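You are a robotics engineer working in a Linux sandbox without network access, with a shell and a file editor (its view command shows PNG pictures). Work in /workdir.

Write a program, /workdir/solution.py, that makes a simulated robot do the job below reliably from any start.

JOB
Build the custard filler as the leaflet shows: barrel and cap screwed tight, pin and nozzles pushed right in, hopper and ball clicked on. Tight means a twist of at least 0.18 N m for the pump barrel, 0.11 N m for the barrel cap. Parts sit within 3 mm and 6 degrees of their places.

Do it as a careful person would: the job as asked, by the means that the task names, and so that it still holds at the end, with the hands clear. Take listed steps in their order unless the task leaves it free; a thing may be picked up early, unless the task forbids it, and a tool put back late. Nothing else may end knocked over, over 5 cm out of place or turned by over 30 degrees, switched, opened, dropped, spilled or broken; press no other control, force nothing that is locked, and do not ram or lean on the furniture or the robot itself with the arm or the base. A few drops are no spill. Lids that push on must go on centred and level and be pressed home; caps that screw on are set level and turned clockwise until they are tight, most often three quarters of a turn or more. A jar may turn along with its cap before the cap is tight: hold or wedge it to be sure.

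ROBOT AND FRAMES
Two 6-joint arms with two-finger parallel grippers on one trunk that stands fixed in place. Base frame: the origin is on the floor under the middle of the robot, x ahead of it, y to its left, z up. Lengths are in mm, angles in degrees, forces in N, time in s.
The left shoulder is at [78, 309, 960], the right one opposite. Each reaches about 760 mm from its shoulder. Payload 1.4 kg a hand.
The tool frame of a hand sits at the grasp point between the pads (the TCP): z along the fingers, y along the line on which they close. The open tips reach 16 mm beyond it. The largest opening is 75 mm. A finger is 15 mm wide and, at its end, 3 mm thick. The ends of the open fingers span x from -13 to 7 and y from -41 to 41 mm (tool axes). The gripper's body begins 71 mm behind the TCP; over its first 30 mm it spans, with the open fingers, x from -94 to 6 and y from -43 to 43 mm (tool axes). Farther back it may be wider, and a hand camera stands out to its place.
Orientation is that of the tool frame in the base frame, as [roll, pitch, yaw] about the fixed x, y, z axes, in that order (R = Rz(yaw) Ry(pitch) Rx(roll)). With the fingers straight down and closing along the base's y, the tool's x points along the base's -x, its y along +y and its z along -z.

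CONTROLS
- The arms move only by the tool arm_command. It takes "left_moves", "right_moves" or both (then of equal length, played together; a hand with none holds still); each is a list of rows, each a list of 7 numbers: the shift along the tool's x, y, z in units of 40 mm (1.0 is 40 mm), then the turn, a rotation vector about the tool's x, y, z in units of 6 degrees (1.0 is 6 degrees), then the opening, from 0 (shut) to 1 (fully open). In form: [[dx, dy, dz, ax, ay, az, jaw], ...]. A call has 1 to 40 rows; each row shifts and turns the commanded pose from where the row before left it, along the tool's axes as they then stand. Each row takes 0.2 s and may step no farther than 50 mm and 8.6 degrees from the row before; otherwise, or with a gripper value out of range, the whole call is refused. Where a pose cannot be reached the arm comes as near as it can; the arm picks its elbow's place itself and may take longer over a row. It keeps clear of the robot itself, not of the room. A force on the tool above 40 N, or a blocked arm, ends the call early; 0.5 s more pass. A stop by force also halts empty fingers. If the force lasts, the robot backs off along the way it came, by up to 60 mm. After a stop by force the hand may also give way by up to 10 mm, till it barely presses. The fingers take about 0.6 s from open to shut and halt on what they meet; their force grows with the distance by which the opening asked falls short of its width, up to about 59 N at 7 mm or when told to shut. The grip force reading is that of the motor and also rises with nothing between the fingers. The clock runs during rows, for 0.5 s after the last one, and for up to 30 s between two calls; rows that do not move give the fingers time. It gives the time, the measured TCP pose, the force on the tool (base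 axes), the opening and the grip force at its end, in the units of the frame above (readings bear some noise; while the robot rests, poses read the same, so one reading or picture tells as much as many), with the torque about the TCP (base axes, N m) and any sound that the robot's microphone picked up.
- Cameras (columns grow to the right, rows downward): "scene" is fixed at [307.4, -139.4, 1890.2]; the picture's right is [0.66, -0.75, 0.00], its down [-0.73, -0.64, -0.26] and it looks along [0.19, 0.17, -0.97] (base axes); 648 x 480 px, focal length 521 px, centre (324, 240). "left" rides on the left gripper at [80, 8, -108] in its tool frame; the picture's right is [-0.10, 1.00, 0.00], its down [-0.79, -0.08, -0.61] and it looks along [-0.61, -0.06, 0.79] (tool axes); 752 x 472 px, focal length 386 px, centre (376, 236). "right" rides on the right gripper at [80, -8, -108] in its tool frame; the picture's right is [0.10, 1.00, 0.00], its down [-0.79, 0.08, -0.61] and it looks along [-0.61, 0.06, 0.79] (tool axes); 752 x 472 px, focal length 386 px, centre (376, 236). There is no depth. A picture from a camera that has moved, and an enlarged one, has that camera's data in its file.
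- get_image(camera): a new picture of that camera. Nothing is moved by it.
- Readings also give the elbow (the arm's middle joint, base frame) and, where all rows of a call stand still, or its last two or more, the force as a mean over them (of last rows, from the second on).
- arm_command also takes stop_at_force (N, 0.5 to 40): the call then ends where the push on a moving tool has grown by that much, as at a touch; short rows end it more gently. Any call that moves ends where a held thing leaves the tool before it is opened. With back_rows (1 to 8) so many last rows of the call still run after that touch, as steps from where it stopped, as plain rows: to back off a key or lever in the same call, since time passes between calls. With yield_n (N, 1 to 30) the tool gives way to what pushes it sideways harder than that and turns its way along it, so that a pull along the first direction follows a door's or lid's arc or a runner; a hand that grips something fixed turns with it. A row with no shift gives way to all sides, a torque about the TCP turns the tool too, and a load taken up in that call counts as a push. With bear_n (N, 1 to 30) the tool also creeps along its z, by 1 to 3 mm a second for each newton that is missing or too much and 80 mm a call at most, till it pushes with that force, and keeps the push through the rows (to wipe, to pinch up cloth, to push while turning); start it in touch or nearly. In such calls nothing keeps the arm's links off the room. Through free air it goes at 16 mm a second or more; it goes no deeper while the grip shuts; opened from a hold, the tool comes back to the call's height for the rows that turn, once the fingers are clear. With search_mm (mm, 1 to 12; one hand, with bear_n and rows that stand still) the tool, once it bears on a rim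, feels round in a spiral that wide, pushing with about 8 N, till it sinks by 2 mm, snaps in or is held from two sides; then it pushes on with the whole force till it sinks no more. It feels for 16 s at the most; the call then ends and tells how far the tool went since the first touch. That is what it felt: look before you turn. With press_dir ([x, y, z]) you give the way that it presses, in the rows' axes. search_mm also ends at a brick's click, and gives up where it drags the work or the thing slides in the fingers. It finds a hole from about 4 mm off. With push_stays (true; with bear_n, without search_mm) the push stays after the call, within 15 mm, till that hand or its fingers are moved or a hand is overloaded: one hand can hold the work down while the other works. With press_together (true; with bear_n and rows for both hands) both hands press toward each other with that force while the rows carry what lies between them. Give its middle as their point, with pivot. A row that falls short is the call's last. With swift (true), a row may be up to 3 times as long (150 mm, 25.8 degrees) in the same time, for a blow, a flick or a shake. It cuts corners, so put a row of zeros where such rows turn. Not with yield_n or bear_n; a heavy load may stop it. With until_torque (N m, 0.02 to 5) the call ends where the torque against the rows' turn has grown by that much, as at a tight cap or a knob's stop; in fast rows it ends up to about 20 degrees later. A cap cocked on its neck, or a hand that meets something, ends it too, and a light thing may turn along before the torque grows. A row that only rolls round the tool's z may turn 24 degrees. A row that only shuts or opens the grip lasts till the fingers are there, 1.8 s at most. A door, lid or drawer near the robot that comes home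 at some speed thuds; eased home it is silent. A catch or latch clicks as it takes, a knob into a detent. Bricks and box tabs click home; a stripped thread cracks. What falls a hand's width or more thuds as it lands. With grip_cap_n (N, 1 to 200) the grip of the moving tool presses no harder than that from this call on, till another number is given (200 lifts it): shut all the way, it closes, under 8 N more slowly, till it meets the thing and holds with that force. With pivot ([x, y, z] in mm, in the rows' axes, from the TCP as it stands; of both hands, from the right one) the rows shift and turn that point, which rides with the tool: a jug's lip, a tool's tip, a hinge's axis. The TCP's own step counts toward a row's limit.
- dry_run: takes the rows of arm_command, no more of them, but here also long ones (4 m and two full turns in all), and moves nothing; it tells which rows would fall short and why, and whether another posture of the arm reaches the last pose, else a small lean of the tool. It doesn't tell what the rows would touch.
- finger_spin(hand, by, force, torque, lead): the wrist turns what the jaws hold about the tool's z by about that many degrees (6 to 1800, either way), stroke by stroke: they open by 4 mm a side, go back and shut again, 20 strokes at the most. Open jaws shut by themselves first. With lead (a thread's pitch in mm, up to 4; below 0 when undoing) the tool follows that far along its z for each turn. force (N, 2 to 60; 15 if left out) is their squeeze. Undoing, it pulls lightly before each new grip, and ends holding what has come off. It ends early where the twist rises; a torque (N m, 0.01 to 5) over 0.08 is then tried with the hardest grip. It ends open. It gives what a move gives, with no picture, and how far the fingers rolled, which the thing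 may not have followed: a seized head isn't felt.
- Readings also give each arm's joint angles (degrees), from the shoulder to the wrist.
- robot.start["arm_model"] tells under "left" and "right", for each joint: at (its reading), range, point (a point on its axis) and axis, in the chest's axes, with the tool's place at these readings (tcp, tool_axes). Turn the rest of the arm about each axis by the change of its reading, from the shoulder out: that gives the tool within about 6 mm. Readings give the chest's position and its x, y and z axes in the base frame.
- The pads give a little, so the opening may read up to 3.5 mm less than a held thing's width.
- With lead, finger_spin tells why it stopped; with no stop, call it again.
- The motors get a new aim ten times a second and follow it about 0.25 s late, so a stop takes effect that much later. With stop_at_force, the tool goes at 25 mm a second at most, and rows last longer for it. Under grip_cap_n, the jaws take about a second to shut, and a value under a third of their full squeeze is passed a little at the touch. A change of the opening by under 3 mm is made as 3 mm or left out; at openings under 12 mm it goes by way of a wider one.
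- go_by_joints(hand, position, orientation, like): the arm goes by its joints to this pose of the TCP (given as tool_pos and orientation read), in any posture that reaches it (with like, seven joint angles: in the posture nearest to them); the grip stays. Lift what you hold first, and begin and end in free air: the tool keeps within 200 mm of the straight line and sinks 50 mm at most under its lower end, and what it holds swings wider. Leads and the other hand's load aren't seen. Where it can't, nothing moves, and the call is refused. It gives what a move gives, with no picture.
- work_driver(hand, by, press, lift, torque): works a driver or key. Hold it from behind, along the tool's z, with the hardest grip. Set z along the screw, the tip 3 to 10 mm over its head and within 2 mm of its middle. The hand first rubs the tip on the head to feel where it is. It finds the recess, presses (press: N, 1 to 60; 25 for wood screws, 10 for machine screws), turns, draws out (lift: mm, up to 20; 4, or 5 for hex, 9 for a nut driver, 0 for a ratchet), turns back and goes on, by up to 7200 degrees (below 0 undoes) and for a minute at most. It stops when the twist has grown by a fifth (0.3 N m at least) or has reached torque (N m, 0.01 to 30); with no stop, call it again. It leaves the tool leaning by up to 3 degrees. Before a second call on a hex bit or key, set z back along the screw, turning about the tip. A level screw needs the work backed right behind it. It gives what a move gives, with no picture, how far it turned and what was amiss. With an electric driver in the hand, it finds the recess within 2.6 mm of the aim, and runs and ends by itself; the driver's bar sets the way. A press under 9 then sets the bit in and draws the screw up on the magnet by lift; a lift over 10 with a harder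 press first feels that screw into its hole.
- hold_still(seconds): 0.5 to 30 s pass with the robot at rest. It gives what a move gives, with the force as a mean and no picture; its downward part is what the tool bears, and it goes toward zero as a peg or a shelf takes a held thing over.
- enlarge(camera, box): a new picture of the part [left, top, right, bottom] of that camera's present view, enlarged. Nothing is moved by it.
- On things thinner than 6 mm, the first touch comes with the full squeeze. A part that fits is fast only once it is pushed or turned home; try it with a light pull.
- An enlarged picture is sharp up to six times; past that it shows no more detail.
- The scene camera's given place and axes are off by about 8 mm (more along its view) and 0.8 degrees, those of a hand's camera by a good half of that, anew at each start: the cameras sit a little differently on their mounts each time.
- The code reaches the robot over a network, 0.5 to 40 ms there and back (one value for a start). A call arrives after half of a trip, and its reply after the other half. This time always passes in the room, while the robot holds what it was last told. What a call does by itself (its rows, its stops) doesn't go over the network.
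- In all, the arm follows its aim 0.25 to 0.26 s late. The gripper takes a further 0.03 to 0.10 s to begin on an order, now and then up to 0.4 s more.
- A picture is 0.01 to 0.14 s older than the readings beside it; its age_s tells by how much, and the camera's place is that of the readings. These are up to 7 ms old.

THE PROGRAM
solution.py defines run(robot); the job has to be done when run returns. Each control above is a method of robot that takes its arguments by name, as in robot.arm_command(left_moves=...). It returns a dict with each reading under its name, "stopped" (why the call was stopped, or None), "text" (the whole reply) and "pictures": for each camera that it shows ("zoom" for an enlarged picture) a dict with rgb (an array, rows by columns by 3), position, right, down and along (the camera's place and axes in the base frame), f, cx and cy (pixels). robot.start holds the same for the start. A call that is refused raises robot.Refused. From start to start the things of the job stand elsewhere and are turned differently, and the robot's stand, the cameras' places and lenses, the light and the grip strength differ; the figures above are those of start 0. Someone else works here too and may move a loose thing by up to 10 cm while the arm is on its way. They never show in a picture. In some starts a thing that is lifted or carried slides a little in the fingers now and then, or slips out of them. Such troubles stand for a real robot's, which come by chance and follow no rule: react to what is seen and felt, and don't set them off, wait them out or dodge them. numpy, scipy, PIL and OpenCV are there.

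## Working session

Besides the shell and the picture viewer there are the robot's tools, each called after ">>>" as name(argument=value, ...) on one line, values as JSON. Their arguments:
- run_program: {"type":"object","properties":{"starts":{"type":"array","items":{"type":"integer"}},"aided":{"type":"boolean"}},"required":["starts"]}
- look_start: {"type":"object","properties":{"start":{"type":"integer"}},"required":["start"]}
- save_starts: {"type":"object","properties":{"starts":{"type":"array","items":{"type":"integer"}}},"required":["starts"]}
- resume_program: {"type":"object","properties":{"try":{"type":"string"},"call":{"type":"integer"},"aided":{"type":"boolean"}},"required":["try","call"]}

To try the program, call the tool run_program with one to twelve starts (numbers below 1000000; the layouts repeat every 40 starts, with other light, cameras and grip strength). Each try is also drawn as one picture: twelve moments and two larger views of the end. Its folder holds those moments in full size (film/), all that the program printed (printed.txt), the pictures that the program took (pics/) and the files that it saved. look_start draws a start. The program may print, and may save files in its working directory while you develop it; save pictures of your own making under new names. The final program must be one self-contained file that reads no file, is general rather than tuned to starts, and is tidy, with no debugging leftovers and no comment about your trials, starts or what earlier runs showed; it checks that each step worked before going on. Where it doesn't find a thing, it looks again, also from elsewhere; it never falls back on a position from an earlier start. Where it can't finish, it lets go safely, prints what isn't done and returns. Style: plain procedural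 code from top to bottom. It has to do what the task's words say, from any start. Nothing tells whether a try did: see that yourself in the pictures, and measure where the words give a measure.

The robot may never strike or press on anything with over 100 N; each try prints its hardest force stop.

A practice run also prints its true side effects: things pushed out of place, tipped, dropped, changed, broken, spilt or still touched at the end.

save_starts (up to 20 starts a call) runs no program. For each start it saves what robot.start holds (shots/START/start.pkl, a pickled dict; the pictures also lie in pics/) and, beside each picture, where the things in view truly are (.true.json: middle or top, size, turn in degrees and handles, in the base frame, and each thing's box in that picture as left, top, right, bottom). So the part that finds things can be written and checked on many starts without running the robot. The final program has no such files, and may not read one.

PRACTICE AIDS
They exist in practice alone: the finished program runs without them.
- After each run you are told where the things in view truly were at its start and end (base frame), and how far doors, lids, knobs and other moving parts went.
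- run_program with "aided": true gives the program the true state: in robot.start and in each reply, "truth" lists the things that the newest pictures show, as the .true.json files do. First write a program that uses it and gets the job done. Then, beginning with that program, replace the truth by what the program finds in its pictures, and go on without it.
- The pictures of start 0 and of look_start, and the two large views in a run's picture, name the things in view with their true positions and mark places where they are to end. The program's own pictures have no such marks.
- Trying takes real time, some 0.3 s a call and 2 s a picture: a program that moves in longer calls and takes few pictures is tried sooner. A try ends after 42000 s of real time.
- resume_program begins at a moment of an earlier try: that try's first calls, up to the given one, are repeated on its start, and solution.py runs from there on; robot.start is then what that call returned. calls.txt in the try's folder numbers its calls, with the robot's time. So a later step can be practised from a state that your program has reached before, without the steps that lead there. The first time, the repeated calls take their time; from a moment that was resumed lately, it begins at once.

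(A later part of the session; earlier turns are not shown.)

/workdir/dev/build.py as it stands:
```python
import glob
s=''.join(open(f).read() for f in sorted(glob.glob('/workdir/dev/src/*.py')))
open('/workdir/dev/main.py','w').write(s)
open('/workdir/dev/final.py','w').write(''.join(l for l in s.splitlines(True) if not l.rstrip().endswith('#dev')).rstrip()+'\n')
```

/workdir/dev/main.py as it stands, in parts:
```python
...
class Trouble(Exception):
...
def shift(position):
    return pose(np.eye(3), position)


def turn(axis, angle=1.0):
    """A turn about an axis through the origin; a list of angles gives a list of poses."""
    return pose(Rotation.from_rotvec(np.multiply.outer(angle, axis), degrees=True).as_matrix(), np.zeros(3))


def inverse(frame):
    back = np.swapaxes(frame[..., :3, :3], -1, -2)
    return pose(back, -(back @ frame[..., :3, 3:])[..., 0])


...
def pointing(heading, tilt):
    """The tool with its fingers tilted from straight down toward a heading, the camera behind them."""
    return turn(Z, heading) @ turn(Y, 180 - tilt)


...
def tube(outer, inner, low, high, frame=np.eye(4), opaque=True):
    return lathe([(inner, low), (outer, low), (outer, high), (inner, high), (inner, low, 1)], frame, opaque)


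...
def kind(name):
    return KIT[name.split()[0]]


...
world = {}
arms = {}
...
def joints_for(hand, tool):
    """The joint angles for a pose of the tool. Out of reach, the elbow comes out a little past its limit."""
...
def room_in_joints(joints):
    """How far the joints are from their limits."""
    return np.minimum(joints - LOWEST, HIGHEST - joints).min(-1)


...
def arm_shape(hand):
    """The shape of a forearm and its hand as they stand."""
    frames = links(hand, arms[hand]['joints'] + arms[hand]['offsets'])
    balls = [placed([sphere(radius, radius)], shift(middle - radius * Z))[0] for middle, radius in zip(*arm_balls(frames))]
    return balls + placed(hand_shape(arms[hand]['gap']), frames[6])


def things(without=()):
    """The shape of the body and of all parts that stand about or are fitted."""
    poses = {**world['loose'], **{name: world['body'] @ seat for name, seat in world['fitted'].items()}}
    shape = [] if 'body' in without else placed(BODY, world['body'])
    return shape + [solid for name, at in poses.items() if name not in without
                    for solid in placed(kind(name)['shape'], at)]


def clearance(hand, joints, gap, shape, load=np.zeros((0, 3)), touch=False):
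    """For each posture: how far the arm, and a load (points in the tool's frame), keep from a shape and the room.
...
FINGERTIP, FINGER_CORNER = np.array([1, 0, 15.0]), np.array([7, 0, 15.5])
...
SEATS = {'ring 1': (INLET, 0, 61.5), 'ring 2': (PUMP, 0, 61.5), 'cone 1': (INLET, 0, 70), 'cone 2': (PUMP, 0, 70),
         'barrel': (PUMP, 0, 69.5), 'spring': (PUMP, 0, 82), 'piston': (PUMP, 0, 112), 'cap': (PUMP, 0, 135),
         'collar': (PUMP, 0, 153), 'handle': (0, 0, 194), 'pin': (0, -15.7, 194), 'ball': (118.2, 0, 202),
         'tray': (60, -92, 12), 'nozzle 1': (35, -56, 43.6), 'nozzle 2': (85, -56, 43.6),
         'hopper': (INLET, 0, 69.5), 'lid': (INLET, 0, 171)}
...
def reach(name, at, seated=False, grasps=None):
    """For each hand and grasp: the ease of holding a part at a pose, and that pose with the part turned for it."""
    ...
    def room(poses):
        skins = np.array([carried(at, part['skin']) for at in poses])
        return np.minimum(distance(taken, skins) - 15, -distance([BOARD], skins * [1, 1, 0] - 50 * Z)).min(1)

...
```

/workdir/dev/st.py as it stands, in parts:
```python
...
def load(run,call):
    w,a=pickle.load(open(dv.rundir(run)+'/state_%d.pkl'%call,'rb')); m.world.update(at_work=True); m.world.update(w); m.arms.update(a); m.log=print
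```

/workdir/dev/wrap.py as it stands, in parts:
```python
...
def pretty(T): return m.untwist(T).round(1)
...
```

```bash
cd /workdir/dev; head -c 29000 src/g_handling.py
```

```text
# ---------------------------------------------------------------- taking parts up

def locate(name, pictures):
    """Measures a loose part in close pictures. Tells whether it still stands about where it was thought to."""
    part, others, guess, best = kind(name), things([name]), world['loose'][name], (None, 0)
    for wide, slope in ((5, 2 if part['axis'] is Y else 0.4), (8, 7)):
        spread = [wide, wide, wide * len(pictures) / 2, slope, slope, wide / 2 * (part['axis'] is not Z or guess[2, 2] < 0.9)]
        result = fit(pictures, part['shape'], guess, shift(carried(guess, part['middle'])), spread, others)
        best = result if result[1] > best[1] + 0.03 else best
        if best[1] > 0.45:
            break
    if best[1] < (0.45 if part['opaque'] else 0.37):
        find_again(name, carried(guess, part['middle']))
        return False
    at, best = best[0], (best[0], 0)
    for roll in (0, 180, 90, 270) if name == 'handle' else ():
        for end in (at @ turn(X, roll), at @ turn(X, roll) @ shift([117.3, 0, 0]) @ turn(Z, 180)):
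            best = max(best, (end, peg_shows(pictures, end)), key=lambda result: result[1])
        if best[1] > 0.4:
            break
    world['loose'][name] = best[0]
    change = untwist(inverse(guess) @ best[0])
    return length(change[:3]) < 15 and length(change[3:]) < 20


def grasp(hand, name, at, tool, squeeze):
    """Shuts the fingers on a part, which should be at a pose for which the tool was to be at another."""
    arm, part = arms[hand], kind(name)
    log('pick miss', untwist(inverse(tool) @ tool_of(hand)).round(1))  #dev
    shut_jaw(hand, squeeze)
    log('gap', arm['gap'], 'for', part['width'], untwist(inverse(tool) @ tool_of(hand)).round(1))  #dev
    arm.update(held=name, grip=inverse(tool_of(hand)) @ at, pinched=carried(inverse(tool_of(hand)) @ tool, FINGERTIP),
               lean=np.eye(4))
    move_in_grip(hand, shift(-arm['pinched'][1] * Y))
    return holding(hand)


def move_in_grip(hand, motion):
    """Takes note of a motion of the held part, given in the tool's frame."""
    arms[hand].update(grip=motion @ arms[hand]['grip'], pinched=carried(motion, arms[hand]['pinched']))


def holding(hand):
    """Whether the fingers stand as far apart as the part in them is wide."""
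    width = kind(arms[hand]['held'])['width']
    return max(width - 4.5, 0.25 * width) < arms[hand]['gap'] < width + 3


def pick(name):
    """Takes a part up. Gives the hand, and a free place where it is to be set down or None if it can go to its seat."""
    part = kind(name)
    if name not in world['loose']:
        raise Trouble('the %s is not to be found' % name)
    for tries in range(7):
        choice = plan(name, world['body'] @ shift(SEATS[name]))
        if choice is None:  # it may have been seen wrongly
            find_again(name, carried(world['loose'][name], part['middle']))
            choice = plan(name, world['body'] @ shift(SEATS[name]))
        if choice is None:
            raise Trouble('the %s is out of reach' % name)
        hand, hold, world['loose'][name], change, place = choice
        open_jaw(hand, part['width'] + 18)
        travel(hand, shift(52 * Z) @ world['loose'][name] @ hold)
        pictures = [snap(hand)]
        if not locate(name, pictures):
            continue
        settle(hand, shift(22 * Z) @ world['loose'][name] @ hold)
        # It takes both pictures to tell how far off a see-through part is.
        if not locate(name, [snap(hand)] + ([] if part['opaque'] else pictures)):
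            continue
        descend(hand, world['loose'][name] @ hold)
        if grasp(hand, name, world['loose'][name], world['loose'][name] @ hold, part['squeeze']):
            low = tool_of(hand)
            glide(hand, shift(25 * Z) @ low)
            if see_held(hand, [snap(hand, held_points(hand))], things([name])):
                miss = carried(inverse(arms[hand]['grip']), FINGERTIP) - carried(hold, FINGERTIP)
                log('pinch', name, miss.round(1))  #dev
                if tries > 1 or place is not None or length(miss) < 6 and (miss[2] > -1.8 or not name.startswith('ring')):
                    arms[hand]['grip'] = arms[hand]['grip'] @ change
                    del world['loose'][name]
                    return hand, place
            if holding(hand):
                descend(hand, low)
        open_jaw(hand, part['width'] + 18)
        glide(hand, shift(35 * Z) @ tool_of(hand))
    raise Trouble('the %s cannot be taken up' % name)


def held_pose(hand):
    return tool_of(hand) @ arms[hand]['grip']


def held_points(hand):
    skin = carried(tool_of(hand), load_of(hand))
    return np.vstack([skin + 12, skin - 12])


def see_held(hand, pictures, blockers):
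    """Measures how the part sits in the fingers. Tells whether it is there."""
    arm, shape = arms[hand], kind(arms[hand]['held'])['shape']
    pinch = tool_of(hand) @ shift([-2, 0, 10])
    move_in_grip(hand, shift(-arm['pinched'][1] * Y))  # what is pinched stays midway between the fingers
    best = fit(pictures, shape, held_pose(hand), pinch, [0] * 6, blockers)
    for margin, spread in ((0.015, [1, 0.5, 1, 0.7, 2, 0.7]), (0.04, [4, 0.6, 4, 2, 7, 2]), (0.06, [7, 1, 7, 4, 16, 4])):
        result = fit(pictures, shape, held_pose(hand), pinch, spread, blockers)
        best = result if result[1] > best[1] + margin else best
        if best[1] > 0.52:
            break
    if best[1] > 0.38:
        move_in_grip(hand, inverse(tool_of(hand)) @ best[0] @ inverse(arm['grip']))
    return best[1] > (0.38 if kind(arm['held'])['opaque'] else 0.3) and holding(hand)


def let_go(hand, way=-Z):
    """Opens the fingers and draws them back against a direction."""
    open_jaw(hand, max(kind(arms[hand]['held'])['width'] + 10, 30 * arms[hand]['held'].startswith('ring')))
    glide(hand, shift(-30 * way) @ tool_of(hand), 50)


def set_down(hand, place):
    """Sets the held part down on the board."""
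    arm, tool = arms[hand], place @ inverse(arms[hand]['grip'])
    travel(hand, shift(30 * Z) @ tool)
    glide(hand, shift(-4 * Z) @ tool, 35)
    world['loose'][arm['held']] = held_pose(hand)
    let_go(hand)


def put_aside(hand):
    """Sets the held part down on a free place that the hand reaches well, as upright as the grip allows."""
    arm, part = arms[hand], kind(arms[hand]['held'])
    places = (free_places(arm['held'], yaws=(0,))[:, None] @ turn(Z, np.arange(0, 360, 20))).reshape(-1, 4, 4)
    for lean in turn(arm['grip'][1, :3], np.array([0, 15, -15, 30, -30, 60, -60, 90, -90])):
        grip = arm['grip'] @ inverse(grounded(part, lean)) @ part['foot']
        eases = ease(hand, shift(np.outer([0, 30], Z)) @ (places @ inverse(grip))[:, None], part['width'] + 10, things())
        if eases.max(initial=0) > 0:
            worths = np.where(eases > 0, eases - length(places[:, :3, 3] - held_pose(hand)[:3, 3]) / 600, -9)
            arm['grip'] = grip
            return set_down(hand, places[worths.argmax()])
    raise Trouble('there is no room to set the %s down' % arm['held'])


# ---------------------------------------------------------------- putting parts in

def assembly(without=None):
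    """The shape of the parts that are fitted."""
    return [solid for name, seat in world['fitted'].items() if name != without
            for solid in placed(kind(name)['shape'], world['body'] @ seat)]


def seat_of(name):
    """A part's seat in the body's frame, shifted with the part that it goes into or onto."""
    part, mouth = kind(name), SEATS[name] - kind(name)['entry'] * kind(name)['way']
    moved = world['fitted'][part['mate']] @ inverse(shift(SEATS[part['mate']])) if part['mate'] else np.eye(4)
    return moved @ shift(SEATS[name]) if name == 'ball' else shift(SEATS[name] + carried(moved, mouth) - mouth)


def way_of(name):
    return (world['body'] @ seat_of(name))[:3, :3] @ kind(name)['way']


def look(hand, name, wide=1.5):
    """Measures the body, the mate and the held part from close by a part's seat. Gives an enlarged picture."""
    part, arm = kind(name), arms[hand]
    mouth = world['body'] @ shift(SEATS[name] - part['entry'] * part['way'])
    held = placed(part['shape'], held_pose(hand)) if arm['held'] else []
    points = corners(mouth[:3, 3], 35)
    pictures = [snap(hand), snap(hand, np.vstack([points, held_points(hand)]) if held else points)]
    best = None, 0
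    for spread in (wide, 6, 12):
        at, _ = fit(pictures[:1], BODY, world['body'], mouth, [spread] * 3 + [spread / 6] * 3, held + assembly())
        result = fit(pictures, BODY, at, mouth, [1, 1, 1, 0.25, 0.25, 0.25], held + assembly())
        best = result if result[1] > best[1] + 0.03 else best
        if best[1] > 0.48:
            break
    if best[1] < 0.4:
        world['body_lost'] = True
        raise Trouble('the body is not to be seen from the seat of the %s' % name)
    world['body'] = best[0]
    body, mate = placed(BODY, world['body']), part['mate']
    if mate and held:
        at = world['body'] @ world['fitted'][mate]
        slack = (at, [0.7, 0.7, 0.7, 1, 5, 0.5]) if mate == 'handle' else (mouth, [1.2, 1.2, 0.5, 0.8, 0.8, 0.4])
        at, quality = fit(pictures, kind(mate)['shape'], at, *slack, held + body + assembly(mate))
        if quality > 0.4:
            world['fitted'][mate] = inverse(world['body']) @ at
    if held and not see_held(hand, pictures[1:], body + assembly(name)):
        raise Trouble('the %s has left the fingers' % name)
    log('look', name, misfit(hand, name).round(1) if held else '', (seat_of(name)[:3, 3] - SEATS[name]).round(1) if mate else '', verr(name, inverse(world['body']) @ held_pose(hand)) if held else '')  #dev
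    return pictures[1]


def come_near(hand, name, tool):
    """Goes to a pose near a part's seat, given in the body's frame, after a look from farther off."""
    for back in (45, 20, 0):
        off = shift(back * (backward(world['body'] @ tool) + 0.5 * Z)) @ world['body'] @ tool
        joints = joints_for(hand, off)
        if min(room_in_joints(joints) - 3, joints[2] - 36, clearance(hand, [joints], arms[hand]['gap'], things(), load_of(hand))[0] - 8) > 0:
            break
    travel(hand, off)
    look(hand, name, 5)
    travel(hand, world['body'] @ tool)


def misfit(hand, name):
    """The shift and turn of the held part from its seat."""
    return untwist(inverse(world['body'] @ seat_of(name)) @ held_pose(hand))


def short_of(hand, name):
    """How far the held part, or the corner that it leads with, still has to go along its way."""
    return (arms[hand]['lean'][:3, 3] - misfit(hand, name)[:3]) @ kind(name)['way']


def inside(name, at, lead=0):
    """Whether a part at a pose is past the mouth of its seat. A corner that it leads with may be farther in."""
    part, error = kind(name), untwist(inverse(world['body'] @ seat_of(name)) @ at)[:3]
    return (lead - error @ part['way'] < max(part['entry'] - part['bite'], part['drop'] + 1.5)
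            and length(np.cross(error, part['way'])) < part['play'])


def entered(hand, name):
    return inside(name, held_pose(hand), arms[hand]['lean'][:3, 3] @ kind(name)['way'])


def tool_before(hand, name, back, aside=0):
    """The tool's pose when the held part is that far from its seat. Once well in, it heads for the plain seat."""
    arm, part = arms[hand], kind(name)
    seat = seat_of(name) if back > max(part['entry'] - 20, 4) else shift(SEATS[name])
    return world['body'] @ seat @ shift(aside - back * part['way']) @ arm['lean'] @ inverse(arm['grip'])


def sideways(hand, name):
    """The direction across a part's way in which the camera judges distances worst, and the one square to it."""
    across = np.cross(held_pose(hand)[:3, 3] - eye_of(hand)[:3, 3], way_of(name))
    return np.cross(way_of(name), across) / length(across), across / length(across)


def rock(hand, name, force):
    """Pushes the held part lightly along its way and moves it round, so that it slips in."""
    angles, sizes = np.arange(20) * np.pi / 3, np.r_[np.linspace(0.7, 1.7, 15), 1.3, 0.9, 0.5, 0, 0]
    round_and_round = np.c_[np.sin(angles), 0.7 * np.sin(angles - np.minimum(angles, np.pi / 2))] * sizes[:, None]
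    push(hand, tool_before(hand, name, short_of(hand, name)), held_pose(hand)[:3, 3],
         force * way_of(name) + round_and_round @ sideways(hand, name))
    log('rock', misfit(hand, name).round(1))  #dev


def leaning(hand, name):
    """How the held part leans at the mouth of its seat, the way that it is then drawn, and where it is set straight.

    A ring leads with the side away from the fingers, and ends with the inner finger on top of the boss. The tray leads
    with a corner by the fingers. A nozzle leans about its tip. The handle keeps off the stop behind its fork.
    """
    arm, part = arms[hand], kind(name)
    pinch = carried(inverse(arm['grip']), arm['pinched']) * [1, 1, 0]
    if name.startswith('ring'):
        draw = pinch / length(pinch)
        return shift(-1.5 * draw) @ turn(np.cross(draw, Z), part['lean']), draw, (part['entry'] - 8.5, -3 * draw)
    if name == 'tray':
        draw = np.sqrt(0.5) * np.array([np.sign(pinch[0]), -1, 0])
        return shift(6.7 * Z - 3.5 * draw) @ turn(np.cross(Z, draw), part['lean']), 1.2 * draw, (-2, 5.5 * draw)
    if name.startswith('nozzle'):
        return shift(3 * Z) @ turn(X, -part['lean']), 0.6 * Z, (part['entry'] - 10, 2.5 * Z)
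    off = 3 * X * (name == 'handle')
    return shift(off) @ turn(X, part['lean']), -Y, (part['entry'] - 10, off - 4 * Y)


def enter(hand, name):
    """Steers the held part by sight into the mouth of its seat. Where it sticks, it tries again a little aside.

    A part with little play leans, so that one edge dips in first, and is drawn against that side of the mouth.
    """
    arm, part, upright = arms[hand], kind(name), kind(name)['way'][2] != 0
    for aside in part['step'] * np.array([0, 0, 1, -1, 0, 2, -2, 0]):
        joints = joints_for(hand, tool_before(hand, name, part['entry']))
        if min(room_in_joints(joints), clearance(hand, [joints], arm['gap'], things(), touch=True)[0] + 4) < 0:
            break
        arm['lean'], draw, straight = leaning(hand, name)
        offset = shift(aside * sideways(hand, name)[0])
        for _ in range(4):
            settle(hand, offset @ tool_before(hand, name, part['entry'] + 10), way_of(name))
            look(hand, name)
            error = untwist(inverse(offset @ tool_before(hand, name, short_of(hand, name)) @ arm['grip']) @ held_pose(hand))
            if length(error[:3]) < (3 if upright else 2) and length(error[3:]) < 2 and short_of(hand, name) > part['entry'] + 6:
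                break
        if upright:
            trim(hand, arm['grip'][:3, 3], (offset @ tool_before(hand, name, part['entry']) @ arm['grip'])[:3, 3])
            depth = part['entry'] - max(7, part['bite'] + 3)
            lower = (depth - short_of(hand, name)) / levers(hand, held_pose(hand)[:3, 3])[0][1, 2]
            lead = (arm['lag'][0] + arm['lag'][1]) / 2 + lower * np.array([[0.3], [0.6], [0.8], [1], [1]])
            play(hand, resting(hand) + lead * np.eye(6)[1])
        else:
            glide(hand, offset @ tool_before(hand, name, part['entry'] - 8), 14)
        log('dip', aside, misfit(hand, name).round(1))  #dev
        if part['lean']:
            glide(hand, tool_before(hand, name, part['entry'] - 6, 8 * draw), 14)
            log('wipe', misfit(hand, name).round(1))  #dev
            arm['lean'] = np.eye(4)
            glide(hand, tool_before(hand, name, *straight), 20)
            log('straight', misfit(hand, name).round(1))  #dev
        if not entered(hand, name):
            rock(hand, name, 2.5)
        look(hand, name)
        if entered(hand, name):
            if part['mate'] == 'piston':  # the rod leans with the part that is now round it
                world['fitted']['piston'] = shift(SEATS['piston'])
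            return
        glide(hand, shift((short_of(hand, name) - part['entry'] - 16) * way_of(name)) @ tool_of(hand), 40)
    raise Trouble('the %s does not go into its seat' % name)


def feed(hand, name):
    """Moves the held part on along its way, a little at a time, until it is at its depth or sticks."""
    part = kind(name)
    for _ in range(8):
        if short_of(hand, name) < part['drop'] + 1.5:
            return
        back = max(short_of(hand, name) - 14, part['drop'] - 1)
        glide(hand, tool_before(hand, name, back), 35)
        log('feed', round(back, 1), misfit(hand, name).round(1), arms[hand]['force'])  #dev
        if short_of(hand, name) > back + 4:
            rock(hand, name, 3.5)
            if short_of(hand, name) > back + 4:
                return


def hold_body(hand, name):
    """Bears down on the body with one hand, while the other stays with the part that it is about to push."""
    arms[OTHER[hand]]['stays'] = arm_shape(OTHER[hand])
    spots = [(x, -112, 12) for x in (-100, -70, -40, -15)]  # only the plate's front keeps the pin's high push from tipping it
    spots += [(60, -112, 12)] if name == 'pin' else [(x, -60, 12) for x, _, _ in spots] + [(0, 0, 206)]
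    tool = world['body'] @ plan_touch(hand, spots, [abs(x - SEATS[name][0]) / 400 for x, _, _ in spots])
    open_jaw(hand, 0)
    travel(hand, shift(30 * Z) @ tool)
    glide(hand, shift(-6 * Z) @ tool, 35)
    push(hand, tool_of(hand), carried(tool_of(hand), FINGER_CORNER), np.outer(np.linspace(2, 30, 10), -Z))
    log('holding', untwist(inverse(tool) @ tool_of(hand)).round(1), arms[hand]['force'])  #dev


def release_body(hand):
    relax(hand)
    glide(hand, shift(30 * Z) @ tool_of(hand))
    travel(hand, HOME)
    arms[OTHER[hand]]['stays'] = []


def press(hand, name, depth=0, advance=0):
    """Pushes the held part on, harder and harder, until it snaps in or, as a plain push fit, has come within depth
    of its seat and then gone on by less than advance."""
    arm, snaps, force, left = arms[hand], world['snaps'], 12 if name == 'ball' else 4, 99
    for _ in range(12):
        if kind(name)['fit'] == 'push':
            rock(hand, name, force)
        else:
            push(hand, tool_before(hand, name, short_of(hand, name)), held_pose(hand)[:3, 3],
                 np.outer(force - np.array([3, 2, 1, 0, 0, 0]), way_of(name)))
        if world['snaps'] > snaps:
            world['clicked'].add(name)
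            return relax(hand)
        look(hand, name)
        left, last = short_of(hand, name), left
        aim, tool = links(hand, [arm['aim'], arm['read']])[-1][:, :3, 3]
        log('PUSH', round(force), misfit(hand, name).round(1), arms[hand]['force'], length(aim - tool).round()); truth(name)  #dev
        if kind(name)['fit'] == 'push' and left < depth and last - left < advance:
            return relax(hand)
        if not arm['aim_known']:
            break
        force = min(force + 4, force * STRAIN / length(aim - tool), 36)
    raise Trouble('the %s does not go home' % name)


def centre(hand, name, tolerance):
    """Moves the held part by sight until it is within a tolerance, along each of the body's axes, of its seat."""
    lead = np.zeros(3)
    for _ in range(6):
        look(hand, name)
        error = SEATS[name] - carried(inverse(world['body']), held_pose(hand)[:3, 3])
        log('centre', error.round(1))  #dev
        if np.all(np.abs(error) < tolerance):
            return
        lead = 0.7 * lead + error * (np.abs(error) > tolerance) * 0.8
        glide(hand, shift(world['body'][:3, :3] @ (error + lead)) @ tool_of(hand), 25)


def see_seated(hand, name):
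    """Measures where a part that has been let go sits: at its seat, on the way in or cocked. Gives that pose in the
    body's frame, or None."""
    part, close, best = kind(name), look(hand, name, 2), (None, 0)
    blockers, along = placed(BODY, world['body']) + assembly(name), np.abs(part['way'])
    guesses = [(part['drop'] * bool(part['tight']) / 2, np.eye(4), [*(1.5 + 1.5 * along), 2, 2, 1])]
    for axis in (0 * X, X, -X, Y, -Y):
        guesses.append((part['entry'] / 2, turn(axis, 17), [*(3 + part['entry'] / 3 * along), 7, 7, 3]))
    for k, (back, cocked, spread) in enumerate(guesses):
        guess = world['body'] @ seat_of(name) @ shift(-back * part['way']) @ cocked
        result = fit([close], part['shape'], guess, guess @ shift(part['middle']), spread, blockers)
        best = result if result[1] > best[1] + 0.06 else best
        if best[1] > (0.6 if k > 1 else 0.5):
            break
    log('SEATED', name, round(best[1], 2), best[1] and untwist(inverse(world['body'] @ shift(SEATS[name])) @ best[0]).round(1), best[1] and verr(name, inverse(world['body']) @ best[0]))  #dev
    return inverse(world['body']) @ best[0] if best[1] > 0.38 else None


def reach_down(hand, name, tools, merits, gap):
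    """Comes down with open fingers to the best of some poses at a part's seat. Gives that pose."""
    eases = ease(hand, shift(np.outer([0, 40], Z)) @ world['body'] @ tools[:, None], gap, things([name]))
    if eases.max() <= 0:
        raise Trouble('there is no room for the hand at the %s' % name)
    tool = tools[np.argmax(np.where(eases > 0, eases + 5 * eases.clip(0, 0.4) + merits, -99))]
    open_jaw(hand, gap)
    come_near(hand, name, shift(42 * Z) @ tool)
    settle(hand, world['body'] @ shift(30 * Z) @ tool)
    look(hand, name)
    descend(hand, world['body'] @ tool)
    return world['body'] @ tool


def push_ring(hand, name, high):
    """Pushes a ring that hangs cocked on its boss down, with a finger on each side and both toward its high side."""
    ways = np.array([pointing(heading, tilt) for heading in range(0, 360, 10) for tilt in (6, 18, 30, 42)])
    across = np.cross(ways[:, :3, 1], Z)
    spots = SEATS[name] + Z + 7 * np.clip(2 * across @ high, -1, 1)[:, None] * across
    tool = reach_down(hand, name, shift(spots) @ ways @ shift(-FINGER_CORNER), 2 * np.abs(ways[:, :3, 1] @ high) - ways[:, 2, 2], 39)
    glide(hand, shift(14 * world['body'][:3, :3] @ high - 8 * Z) @ tool_of(hand), 25)
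    log('ring push', high.round(1), pretty(inverse(world['body']) @ tool_of(hand)), carried(inverse(world['body'] @ shift(SEATS[name])) @ tool_of(hand), FINGER_CORNER).round(1))  #dev
    glide(hand, shift(35 * Z) @ tool)


def retake_ring(hand, name, high):
    """Takes a ring that is hooked on the top of its boss up again, by its high side."""
    part = kind(name)
    level = shift(SEATS[name] + (part['drop'] + 1) * Z - 2 * high)
    tools = (level @ part['turns'][:, None] @ part['grasps']).reshape(-1, 4, 4)
    tool = reach_down(hand, name, tools, ((tools @ [*FINGERTIP, 1])[:, :3] - level[:3, 3]) @ high / 4 - tools[:, 2, 2], 24)
    if grasp(hand, name, world['body'] @ level, tool, part['squeeze']):
        del world['fitted'][name]
    else:
        open_jaw(hand, 24)
    glide(hand, shift(20 * Z) @ tool)


def take_in_hole(hand, name):
    """Takes a pin or nozzle that sticks in its hole far back, so that the fingers will not meet the body."""
    part = kind(name)
    at = shift(SEATS[name] + (carried(inverse(world['body']), world['loose'][name][:3, 3]) - SEATS[name]) * Y)
    holds = np.array([grasp_at((0, -10.5, -9), 90, tilt, False) for tilt in range(10, part['steepest'] + 1, 4)])
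    tools = (at @ part['turns'][:, None] @ holds).reshape(-1, 4, 4)
    tool = reach_down(hand, name, tools, tools[:, 1, 2] - np.abs(tools[:, 2, 1]), part['width'] + 18)
    if not grasp(hand, name, world['body'] @ at, tool, part['squeeze']):
        open_jaw(hand, part['width'] + 18)
        raise Trouble('the %s cannot be taken in its hole' % name)
    del world['loose'][name]


def sits_well(name, at):
    """Whether a pose in the body's frame is as near to a part's seat as it need be for the work to go on."""
    part = kind(name)
    error = untwist(inverse(shift(SEATS[name])) @ at)
    lateral, back = length(np.cross(error[:3], part['way'])), -error[:3] @ part['way']
    slant = length(error[3:] if part['axis'] is None else np.cross(error[3:], part['axis']))
    most = {'handle': (3.3, 2.5, 4), 'tray': (4, 2.8, 2.2), 'spring': (7, 7, 12), 'piston': (5, 5, 9)}.get(name, (4, 2.8, 7) if part['fit'] == 'push' else (4, 3.5, 5))
    return np.all(np.array([lateral, abs(back) - 7 * bool(part['tight']), slant]) < most)


def inspect(hand, name, here):
    """How a part that has been let go sits, seen from here or from elsewhere: its pose in the body's frame, or None."""
    seen, seat = None, carried(world['body'], SEATS[name] + kind(name)['middle'])
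    for view in (None, (190, 30), (190, 20, 30), (190, 40, -30))[not here:]:
        tool = view and viewpoint(hand, seat, *view)
        if tool is not None:
            open_jaw(hand, 75)
            travel(hand, tool)
        elif view:
            continue
        at = see_seated(hand, name)
        if at is not None and (sits_well(name, at) or seen is not None and length(at[:3, 3] - seen[:3, 3]) < 2):
            return at
        seen = seen if at is None else at
    return seen


def check_seat(hand, name, here=True):
    """Makes sure that a part that has been let go sits in its seat. One that does not is counted as loose again."""
    at = inspect(hand, name, here)
    for pushes in range(8 * name.startswith('ring')):
        if at is None or sits_well(name, at) or length(at[:2, 3] - SEATS[name][:2]) > 10:
            break
        high = -at[:3, 2] * [1, 1, 0] / (length(at[:2, 2]) + 1e-6)
        if pushes >= 3 and at[2, 3] + 18 * length(at[:2, 2]) > SEATS[name][2] + 17.5:
            retake_ring(hand, name, high)
        else:
            push_ring(hand, name, high)
        if arms[hand]['held'] or pushes == 7:
            raise Trouble('the %s hangs on its boss' % name)
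        at = inspect(hand, name, True)
    if at is not None and sits_well(name, at):
        world['fitted'][name] = at
        return
    del world['fitted'][name]
    if at is None:
        find_again(name, carried(world['body'], SEATS[name]))
    else:
        world['loose'][name] = world['body'] @ at
    raise Trouble('the %s does not sit right' % name)


def bring(name):
    """Takes a part up, unless a hand has it already, and steers it into the mouth of its seat. Gives that hand."""
    hand = next((hand for hand in SIDE if arms[hand]['held'] == name), None)
    if hand is None and kind(name)['fit'] == 'push' and name in world['loose'] and inside(name, world['loose'][name]):
        hand = pushing_hand()
        take_in_hole(hand, name)
    while hand is None:
        hand, place = pick(name)
        if place is not None:
            hand = set_down(hand, place)
    if not entered(hand, name):
        come_near(hand, name, inverse(world['body']) @ tool_before(hand, name, kind(name)['entry'] + 20))
        enter(hand, name)
    save('entered ' + name)  #dev
    return hand


def push_home(hand, name):
    """Pushes the held pin or nozzle right in, while the other hand holds the body.

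    Fingers that hold it too far ahead for that take it anew when it is most of the way in.
    """
    ahead = carried(inverse(arms[hand]['grip']), FINGERTIP)[1] > -5.5
    if not ahead or short_of(hand, name) > 14:
        hold_body(OTHER[hand], name)
        press(hand, name, *((14, 99) if ahead else (3.5, 1)))
        release_body(OTHER[hand])
    if ahead:
        world['loose'][name] = held_pose(hand)
        let_go(hand, way_of(name))
        take_in_hole(hand, name)
        push_home(hand, name)


def put_in(name):
    """Puts a part into its seat and lets go of it."""
    hand, part = bring(name), kind(name)
    if part['fit'] == 'push':
        push_home(hand, name)
    else:
        feed(hand, name)
    if part['fit'] == 'loose' and short_of(hand, name) > part['drop'] + 6:
        raise Trouble('the %s sticks on its way in' % name)
    if part['fit'] == 'snap' and name not in world['clicked']:
        press(hand, name)
    world['fitted'][name] = shift(SEATS[name])
    if name in TOLERANCES:
        centre(hand, name, TOLERANCES[name])
    let_go(hand, way_of(name))
    if name != 'ball':
        check_seat(hand, name)


# ---------------------------------------------------------------- screwing

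def stroke(hand, name, holds, squeeze, readings):
    """Grips a fitted part at the first hold, turns it through the others and lets go. Gives the highest twist read."""
    arm, torque = arms[hand], 0
    at = world['body'] @ shift([*SEATS[name][:2], world['fitted'][name][2, 3]])
    glide(hand, at @ holds[0], 40)
    if not grasp(hand, name, at, at @ holds[0], squeeze):
        open_jaw(hand, kind(name)['width'] + 16)
        return 0
    for stretch in np.array_split(holds[1:], readings):
        reply, _ = follow(hand, joints_for(hand, shift(-3 * Z) @ at @ stretch))
        torque = max(torque, arm['torque'][2] + np.cross(tool_of(hand)[:3, 3] - at[:3, 3], arm['force'])[2] / 1000)
        log('stroke', round(squeeze), len(holds), 'twist %.2f' % torque, arm['gap'], untwist(inverse(at @ stretch[-1]) @ tool_of(hand)).round(1), arm['force'], arm['torque'])  #dev
        if reply['stopped']:
    
```

```bash
cd /workdir/dev; tail -c +29001 src/g_handling.py
```

```text
        break
    open_jaw(hand, kind(name)['width'] + 16)
    set_aim(hand, resting(hand))  # the aim drifts in long turns
    follow(hand, joints_for(hand, at @ holds[::-1]))
    return torque


def screw(name):
    """Turns a part down its thread in long strokes with a grip that slips at the end, then tight in short firm ones."""
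    part, (hand, holds) = kind(name), plan_strokes(name)
    middle = holds[len(holds) // 2 - 2:][:5]
    open_jaw(hand, part['width'] + 16)
    come_near(hand, name, world['fitted'][name] @ shift(20 * Z) @ holds[len(holds) // 2])
    follow(hand, joints_for(hand, world['body'] @ world['fitted'][name] @ shift(5 * Z) @ holds[len(holds) // 2::-1]))
    turned, firm, torque, height, last, more = 0, 0, 0, part['drop'], np.inf, 0
    for _ in range(30):
        at = see_seated(hand, name)
        if at is not None:
            world['fitted'][name], height = at, at[2, 3] - SEATS[name][2]
        if firm >= 2:
            break
        stalled = height < 0.4 or height > last - 0.01 * len(holds)
        if torque > part['tight'] + 0.04 or stalled and (turned > 600 or height < 1.5):
            torque, last = stroke(hand, name, middle, 8 + 85 * part['tight'] + more, len(middle) - 1), np.inf
            firm = firm + 1 if torque > part['tight'] + 0.12 else 0
            more = min(more + 2.5 * (firm == 0 and torque > part['tight'] - 0.02), 40 * part['tight'])
        else:
            torque, last = stroke(hand, name, holds, 75 * part['tight'], 1), height
            turned, firm = turned + 6 * (len(holds) - 1), 0
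    glide(hand, shift(30 * Z) @ tool_of(hand))
    if firm < 2 or height > 2.5:
        if height > part['drop'] - 1:  # it has not caught its thread
            world['loose'][name] = world['body'] @ world['fitted'].pop(name)
        raise Trouble('the %s does not screw tight' % name)
```

```bash
cd /workdir/dev; python3 build.py; time python3 t34.py 410 -362 -136; cat st.py; ls ../shots | head -50
```

```text
front -1.0 right
[ 0.94  0.42  0.22  0.94  0.57 -1.    0.93  0.42 -1.  ]
ring 1 at [550. -45. 759.] src [1.1  1.11] tgt [-1.   1.1] both [-1.   1.1] right tilt 30 
ring 2 at [611.  18. 759.] src [1.08 0.97] tgt [-1.    1.12] both [-1.    0.97] right tilt 46 
cone 1 at [ 453. -138.  752.] src [1.11 1.14] tgt [-1.   1.1] both [-1.   1.1] right tilt 22 
cone 2 at [495. -97. 752.] src [1.11 1.13] tgt [-1.    1.11] both [-1.    1.11] right tilt 22 
barrel at [669. -59. 750.] src [-1.    1.04] tgt [-1.    1.15] both [-1.    1.04] right tilt 54 
   strokes right 10
spring at [ 270. -502.  752.] src [-1.    1.14] tgt [-1.    1.12] both [-1.    1.12] right tilt 22 
piston at [ 537. -182.  752.] src [0.76 1.15] tgt [-1.    1.15] both [-1.    1.15] right tilt 22 
cap at [ 602. -119.  752.] src [-1.    1.08] tgt [-1.    1.11] both [-1.    1.08] right tilt 34 
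   strokes right 18
collar at [ 222. -550.  751.] src [-1.    1.13] tgt [-1.   1.1] both [-1.    1.07] right tilt 22 
handle at [ 246. -649.  766.] src [-1.    1.15] tgt [-1.    1.15] both [-1.    1.15] right tilt 22 
pin at [  83. -529.  772.] src [-1.    1.13] tgt [-1.    0.94] both [-1.    0.66] right tilt 29 
   TROUBLE there is no room for the left hand on the body
ball at [ 165. -603.  751.] src [-1.    1.13] tgt [-1.    1.12] both [-1.    1.12] right tilt 22 
tray at [ 308. -583.  752.] src [-1.    1.13] tgt [-1.    1.12] both [-1.    1.06] right tilt 26 
nozzle 1 at [ 155. -498.  772.] src [-1.   0.8] tgt [-1.    1.09] both [-1. -1.] right tilt 20 [ 194. -599.  762.]
   TROUBLE there is no room for the left hand on the body
nozzle 2 at [ 206. -449.  772.] src [-1.    0.24] tgt [-1.    1.07] both [-1. -1.] right tilt 50 [ 237. -529.  762.]
   TROUBLE there is no room for the left hand on the body
hopper at [ 736. -142.  752.] src [-1.    0.89] tgt [-1.    1.13] both [-1. -1.] right tilt 58 [ 598. -153.  752.]
lid at [ 629. -249.  752.] src [-1.    1.11] tgt [-1.    1.12] both [-1.    1.11] right tilt 34 
"""load(run,call): put a saved state into main for offline tests"""
import pickle,numpy as np, main as m, dv
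def load(run,call):
    w,a=pickle.load(open(dv.rundir(run)+'/state_%d.pkl'%call,'rb')); m.world.update(at_work=True); m.world.update(w); m.arms.update(a); m.log=print
0
1
10
11
12
13
14
15
16
17
18
19
2
3
4
5
6
7
8
9
real	0m38.743s
user	1m7.553s
sys	0m2.066s
```

```bash
cd /workdir/dev; cat > t35.py <<'EOF'
import st, sys, time, numpy as np, main as m
from main import *
import wrap
np.set_printoptions(suppress=True,linewidth=200,precision=2)
st.load('65.18',75); m.log=lambda *a:None; m.pretty=wrap.pretty
x,y,yaw=map(float,sys.argv[1:4])
new=shift([x,y,752])@turn(Z,yaw); M=new@inverse(world['board'])
world.update(body=new,board=new,loose={},cradles=[])
for a in arms.values(): a['held']=None
middle = world['board'] @ shift(-45 * Y)
for heading,yaw in ((-40,-18),(0,-18),(40,-18),(0,0),(40,0)):
  world['body']=shift(32 * turn(Z, heading)[:3, 0]) @ middle @ turn(Z, yaw) @ inverse(middle) @ world['board']
  print(heading,yaw,wrap.pretty(world['body']))
  names=list(SEATS)
  for name in ('pin','nozzle 1','nozzle 2'):
    world['fitted']={b: shift(SEATS[b]) for b in names[:names.index(name)]}
    goal=world['body']@shift(SEATS[name]); t=reach(name,goal,True)
    hand='right'; tool=(t[1]@kind(name)['grasps'])[1,t[0][1].argmax()]
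    arms[hand]['joints']=joints_for(hand,tool)-arms[hand]['offsets']; arms[hand]['gap']=19
    stays=arm_shape(hand)
    spots = [(x, y, 12) for x in (-112,-100, -70, -40, -15) for y in (-122,-112,-60)]
    ways = list(itertools.product(range(len(spots)), range(-60, 241, 20), (0, 15, 30, 42, 54, 66)))
    tools = np.array([shift(spots[k]) @ pointing(*way) @ shift(-FINGER_CORNER) for k, *way in ways])
    T=world['body']@tools; J=joints_for('left',T); room=room_in_joints(J); elbow=J[:,2]
    arms['right']['stays']=[tube(1,0,0,1)]
    c0=clearance('left',J,0,things(),touch=True)
    arms['right']['stays']=stays
    c1=clearance('left',J,0,things(),touch=True)
    arms['right']['stays']=[]
    ok=(room>2)&(elbow>22)
    print(' ',name,'front',t[0].max().round(2),'reach',ok.sum(),'clear room',(ok&(c0>2)).sum(),'clear other',(ok&(c1>2)).sum())
    for k in np.argsort(-np.where(ok,np.minimum(c1,room),-99))[:3]: print('     ',spots[ways[k][0]],ways[k][1:],J[k].round(),room[k].round(),c0[k].round(),c1[k].round())
EOF
time python3 t35.py 410 -362 -136
```

```text
-40 -18 [ 423.  -390.6  752.    -0.    -0.  -154. ]
  pin front 0.94 reach 98 clear room 3 clear other 0
      (-112, -112, 12) (100, 54) [52. 71. 54.  1. 89. -1.] 25.0 -1.0 -1.0
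      (-100, -112, 12) (80, 54) [ 49.  73.  48.   7.  70. -15.] 19.0 -1.0 -1.0
      (-70, -112, 12) (80, 54) [ 52.  71.  53.   4.  73. -13.] 24.0 -1.0 -1.0
  nozzle 1 front 1.09 reach 98 clear room 3 clear other 0
      (-100, -112, 12) (80, 54) [ 49.  73.  48.   7.  70. -15.] 19.0 -1.0 -1.0
      (-100, -122, 12) (80, 54) [ 49.  70.  55.   4.  70. -15.] 26.0 -1.0 -1.0
      (-112, -112, 12) (80, 54) [ 48.  75.  46.   9.  69. -16.] 17.0 -1.0 -1.0
  nozzle 2 front 1.07 reach 98 clear room 3 clear other 0
      (-112, -112, 12) (100, 54) [52. 71. 54.  1. 89. -1.] 25.0 -1.0 -1.0
      (-100, -112, 12) (80, 54) [ 49.  73.  48.   7.  70. -15.] 19.0 -1.0 -1.0
      (-70, -112, 12) (80, 54) [ 52.  71.  53.   4.  73. -13.] 24.0 -1.0 -1.0
0 -18 [ 430.5 -370.1  752.    -0.    -0.  -154. ]
  pin front 0.94 reach 127 clear room 15 clear other 3
      (-100, -122, 12) (100, 42) [51. 75. 38. 25. 88. -2.] 9.0 17.0 10.0
      (-70, -122, 12) (80, 42) [ 52.  76.  35.  29.  75. -17.] 6.0 17.0 9.0
      (-112, -122, 12) (100, 42) [50. 77. 34. 27. 88. -3.] 5.0 17.0 17.0
  nozzle 1 front 1.09 reach 127 clear room 15 clear other 0
      (-100, -112, 12) (80, 54) [ 47.  70.  55.   4.  69. -16.] 26.0 -1.0 -1.0
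      (-100, -122, 12) (80, 54) [ 47.  67.  61.   1.  69. -17.] 32.0 -1.0 -1.0
      (-112, -122, 12) (80, 54) [ 46.  68.  59.   3.  68. -17.] 30.0 -1.0 -1.0
  nozzle 2 front 1.08 reach 127 clear room 15 clear other 3
      (-100, -122, 12) (100, 42) [51. 75. 38. 25. 88. -2.] 9.0 17.0 17.0
      (-70, -122, 12) (80, 42) [ 52.  76.  35.  29.  75. -17.] 6.0 17.0 9.0
      (-112, -122, 12) (100, 42) [50. 77. 34. 27. 88. -3.] 5.0 17.0 17.0
40 -18 [ 423.  -349.5  752.    -0.    -0.  -154. ]
  pin front 0.93 reach 173 clear room 33 clear other 11
      (-100, -122, 12) (80, 42) [ 48.  70.  47.  24.  73. -20.] 18.0 17.0 17.0
      (-112, -122, 12) (100, 42) [50. 68. 52. 18. 87. -3.] 23.0 17.0 17.0
      (-112, -112, 12) (100, 42) [50. 71. 45. 22. 87. -3.] 16.0 17.0 17.0
  nozzle 1 front 1.08 reach 173 clear room 33 clear other 2
      (-112, -122, 12) (80, 42) [ 47.  72.  44.  26.  72. -21.] 15.0 17.0 12.0
      (-112, -112, 12) (80, 42) [ 47.  77.  34.  31.  72. -21.] 5.0 17.0 5.0
      (-100, -122, 12) (80, 42) [ 48.  70.  47.  24.  73. -20.] 18.0 17.0 2.0
  nozzle 2 front 1.08 reach 173 clear room 33 clear other 10
      (-100, -122, 12) (80, 42) [ 48.  70.  47.  24.  73. -20.] 18.0 17.0 17.0
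      (-112, -122, 12) (100, 42) [50. 68. 52. 18. 87. -3.] 23.0 17.0 17.0
      (-112, -112, 12) (100, 42) [50. 71. 45. 22. 87. -3.] 16.0 17.0 17.0
0 0 [ 442. -362.  752.   -0.   -0. -136.]
  pin front 0.95 reach 176 clear room 35 clear other 15
      (-112, -122, 12) (80, 42) [52. 63. 62. 13. 87. -3.] 33.0 17.0 17.0
      (-100, -122, 12) (80, 42) [53. 64. 61. 14. 88. -2.] 32.0 17.0 17.0
      (-100, -112, 12) (60, 42) [ 50.  70.  48.  23.  73. -20.] 19.0 17.0 17.0
  nozzle 1 front 1.07 reach 176 clear room 35 clear other 10
      (-112, -122, 12) (60, 42) [ 49.  66.  55.  20.  72. -21.] 26.0 17.0 17.0
      (-112, -112, 12) (60, 42) [ 49.  69.  49.  23.  72. -21.] 20.0 17.0 12.0
      (-112, -122, 12) (80, 42) [52. 63. 62. 13. 87. -3.] 33.0 17.0 12.0
  nozzle 2 front 0.57 reach 176 clear room 35 clear other 0
      (-112, -112, 12) (40, 54) [ 44.  70.  53.  17.  51. -37.] 24.0 -1.0 -1.0
      (-112, -122, 12) (40, 54) [ 44.  67.  59.  14.  51. -37.] 30.0 -1.0 -1.0
      (-112, -122, 12) (60, 54) [ 48.  60.  76.  -6.  67. -18.] 47.0 -1.0 -1.0
40 0 [ 434.5 -341.4  752.    -0.    -0.  -136. ]
  pin front 0.95 reach 222 clear room 56 clear other 19
      (-100, -122, 12) (40, 42) [ 47.  68.  51.  31.  60. -40.] 22.0 17.0 17.0
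      (-112, -122, 12) (80, 42) [51. 58. 72.  8. 87. -3.] 43.0 17.0 17.0
      (-100, -112, 12) (80, 42) [53. 61. 67. 11. 88. -2.] 38.0 17.0 17.0
  nozzle 1 front 1.07 reach 222 clear room 56 clear other 10
      (-112, -122, 12) (60, 42) [ 48.  60.  67.  14.  72. -21.] 38.0 17.0 17.0
      (-112, -122, 12) (40, 42) [ 46.  68.  50.  32.  59. -42.] 21.0 17.0 17.0
      (-112, -112, 12) (40, 42) [ 46.  72.  43.  36.  59. -42.] 14.0 17.0 15.0
  nozzle 2 front 0.42 reach 222 clear room 56 clear other 0
      (-112, -122, 12) (40, 54) [ 43.  62.  69.   9.  50. -38.] 40.0 -1.0 -3.0
      (-112, -112, 12) (40, 54) [ 43.  64.  64.  12.  50. -38.] 35.0 -1.0 -7.0
      (-112, -122, 12) (60, 54) [ 47.  56.  84. -10.  67. -18.] 55.0 -1.0 -8.0
real	0m16.932s
user	0m31.823s
sys	0m0.865s
```

>>> look_start(start=4)

```text
time: 0.0
left_tool_pos: [305.9, 302.9, 1000.1]
left_orientation: [179.5, 0.2, 179.8]
left_force: [0.1, 0.3, -0.3]
left_ft_torque: [0.03, -0.02, 0.0]
left_finger_gap: 75.0
left_grasp_force: 0.0
left_joint angles: [-0.3, 3.8, 0.0, 96.1, 79.9, 90.5, -0.4]
left_elbow: [97.0, 299.9, 1223.1]
right_tool_pos: [163.1, -542.7, 999.5]
right_orientation: [-179.7, 0.4, 179.9]
right_force: [0.5, 0.0, 1.1]
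right_ft_torque: [0.0, 0.01, -0.03]
right_finger_gap: 75.0
right_grasp_force: 0.1
right_joint angles: [-58.9, 2.1, 0.0, 97.9, 79.4, 89.8, -58.8]
right_elbow: [74.9, -325.9, 1224.0]
chest position: [-0.0, -0.0, 960.2]
chest axes: [[1.0, 0.0, 0.0], [0.0, 1.0, 0.0], [0.0, 0.0, 1.0]]
pictures: runs/067_start4/pics/000_scene.png, runs/067_start4/pics/000_right.png, runs/067_start4/pics/000_left.png
```

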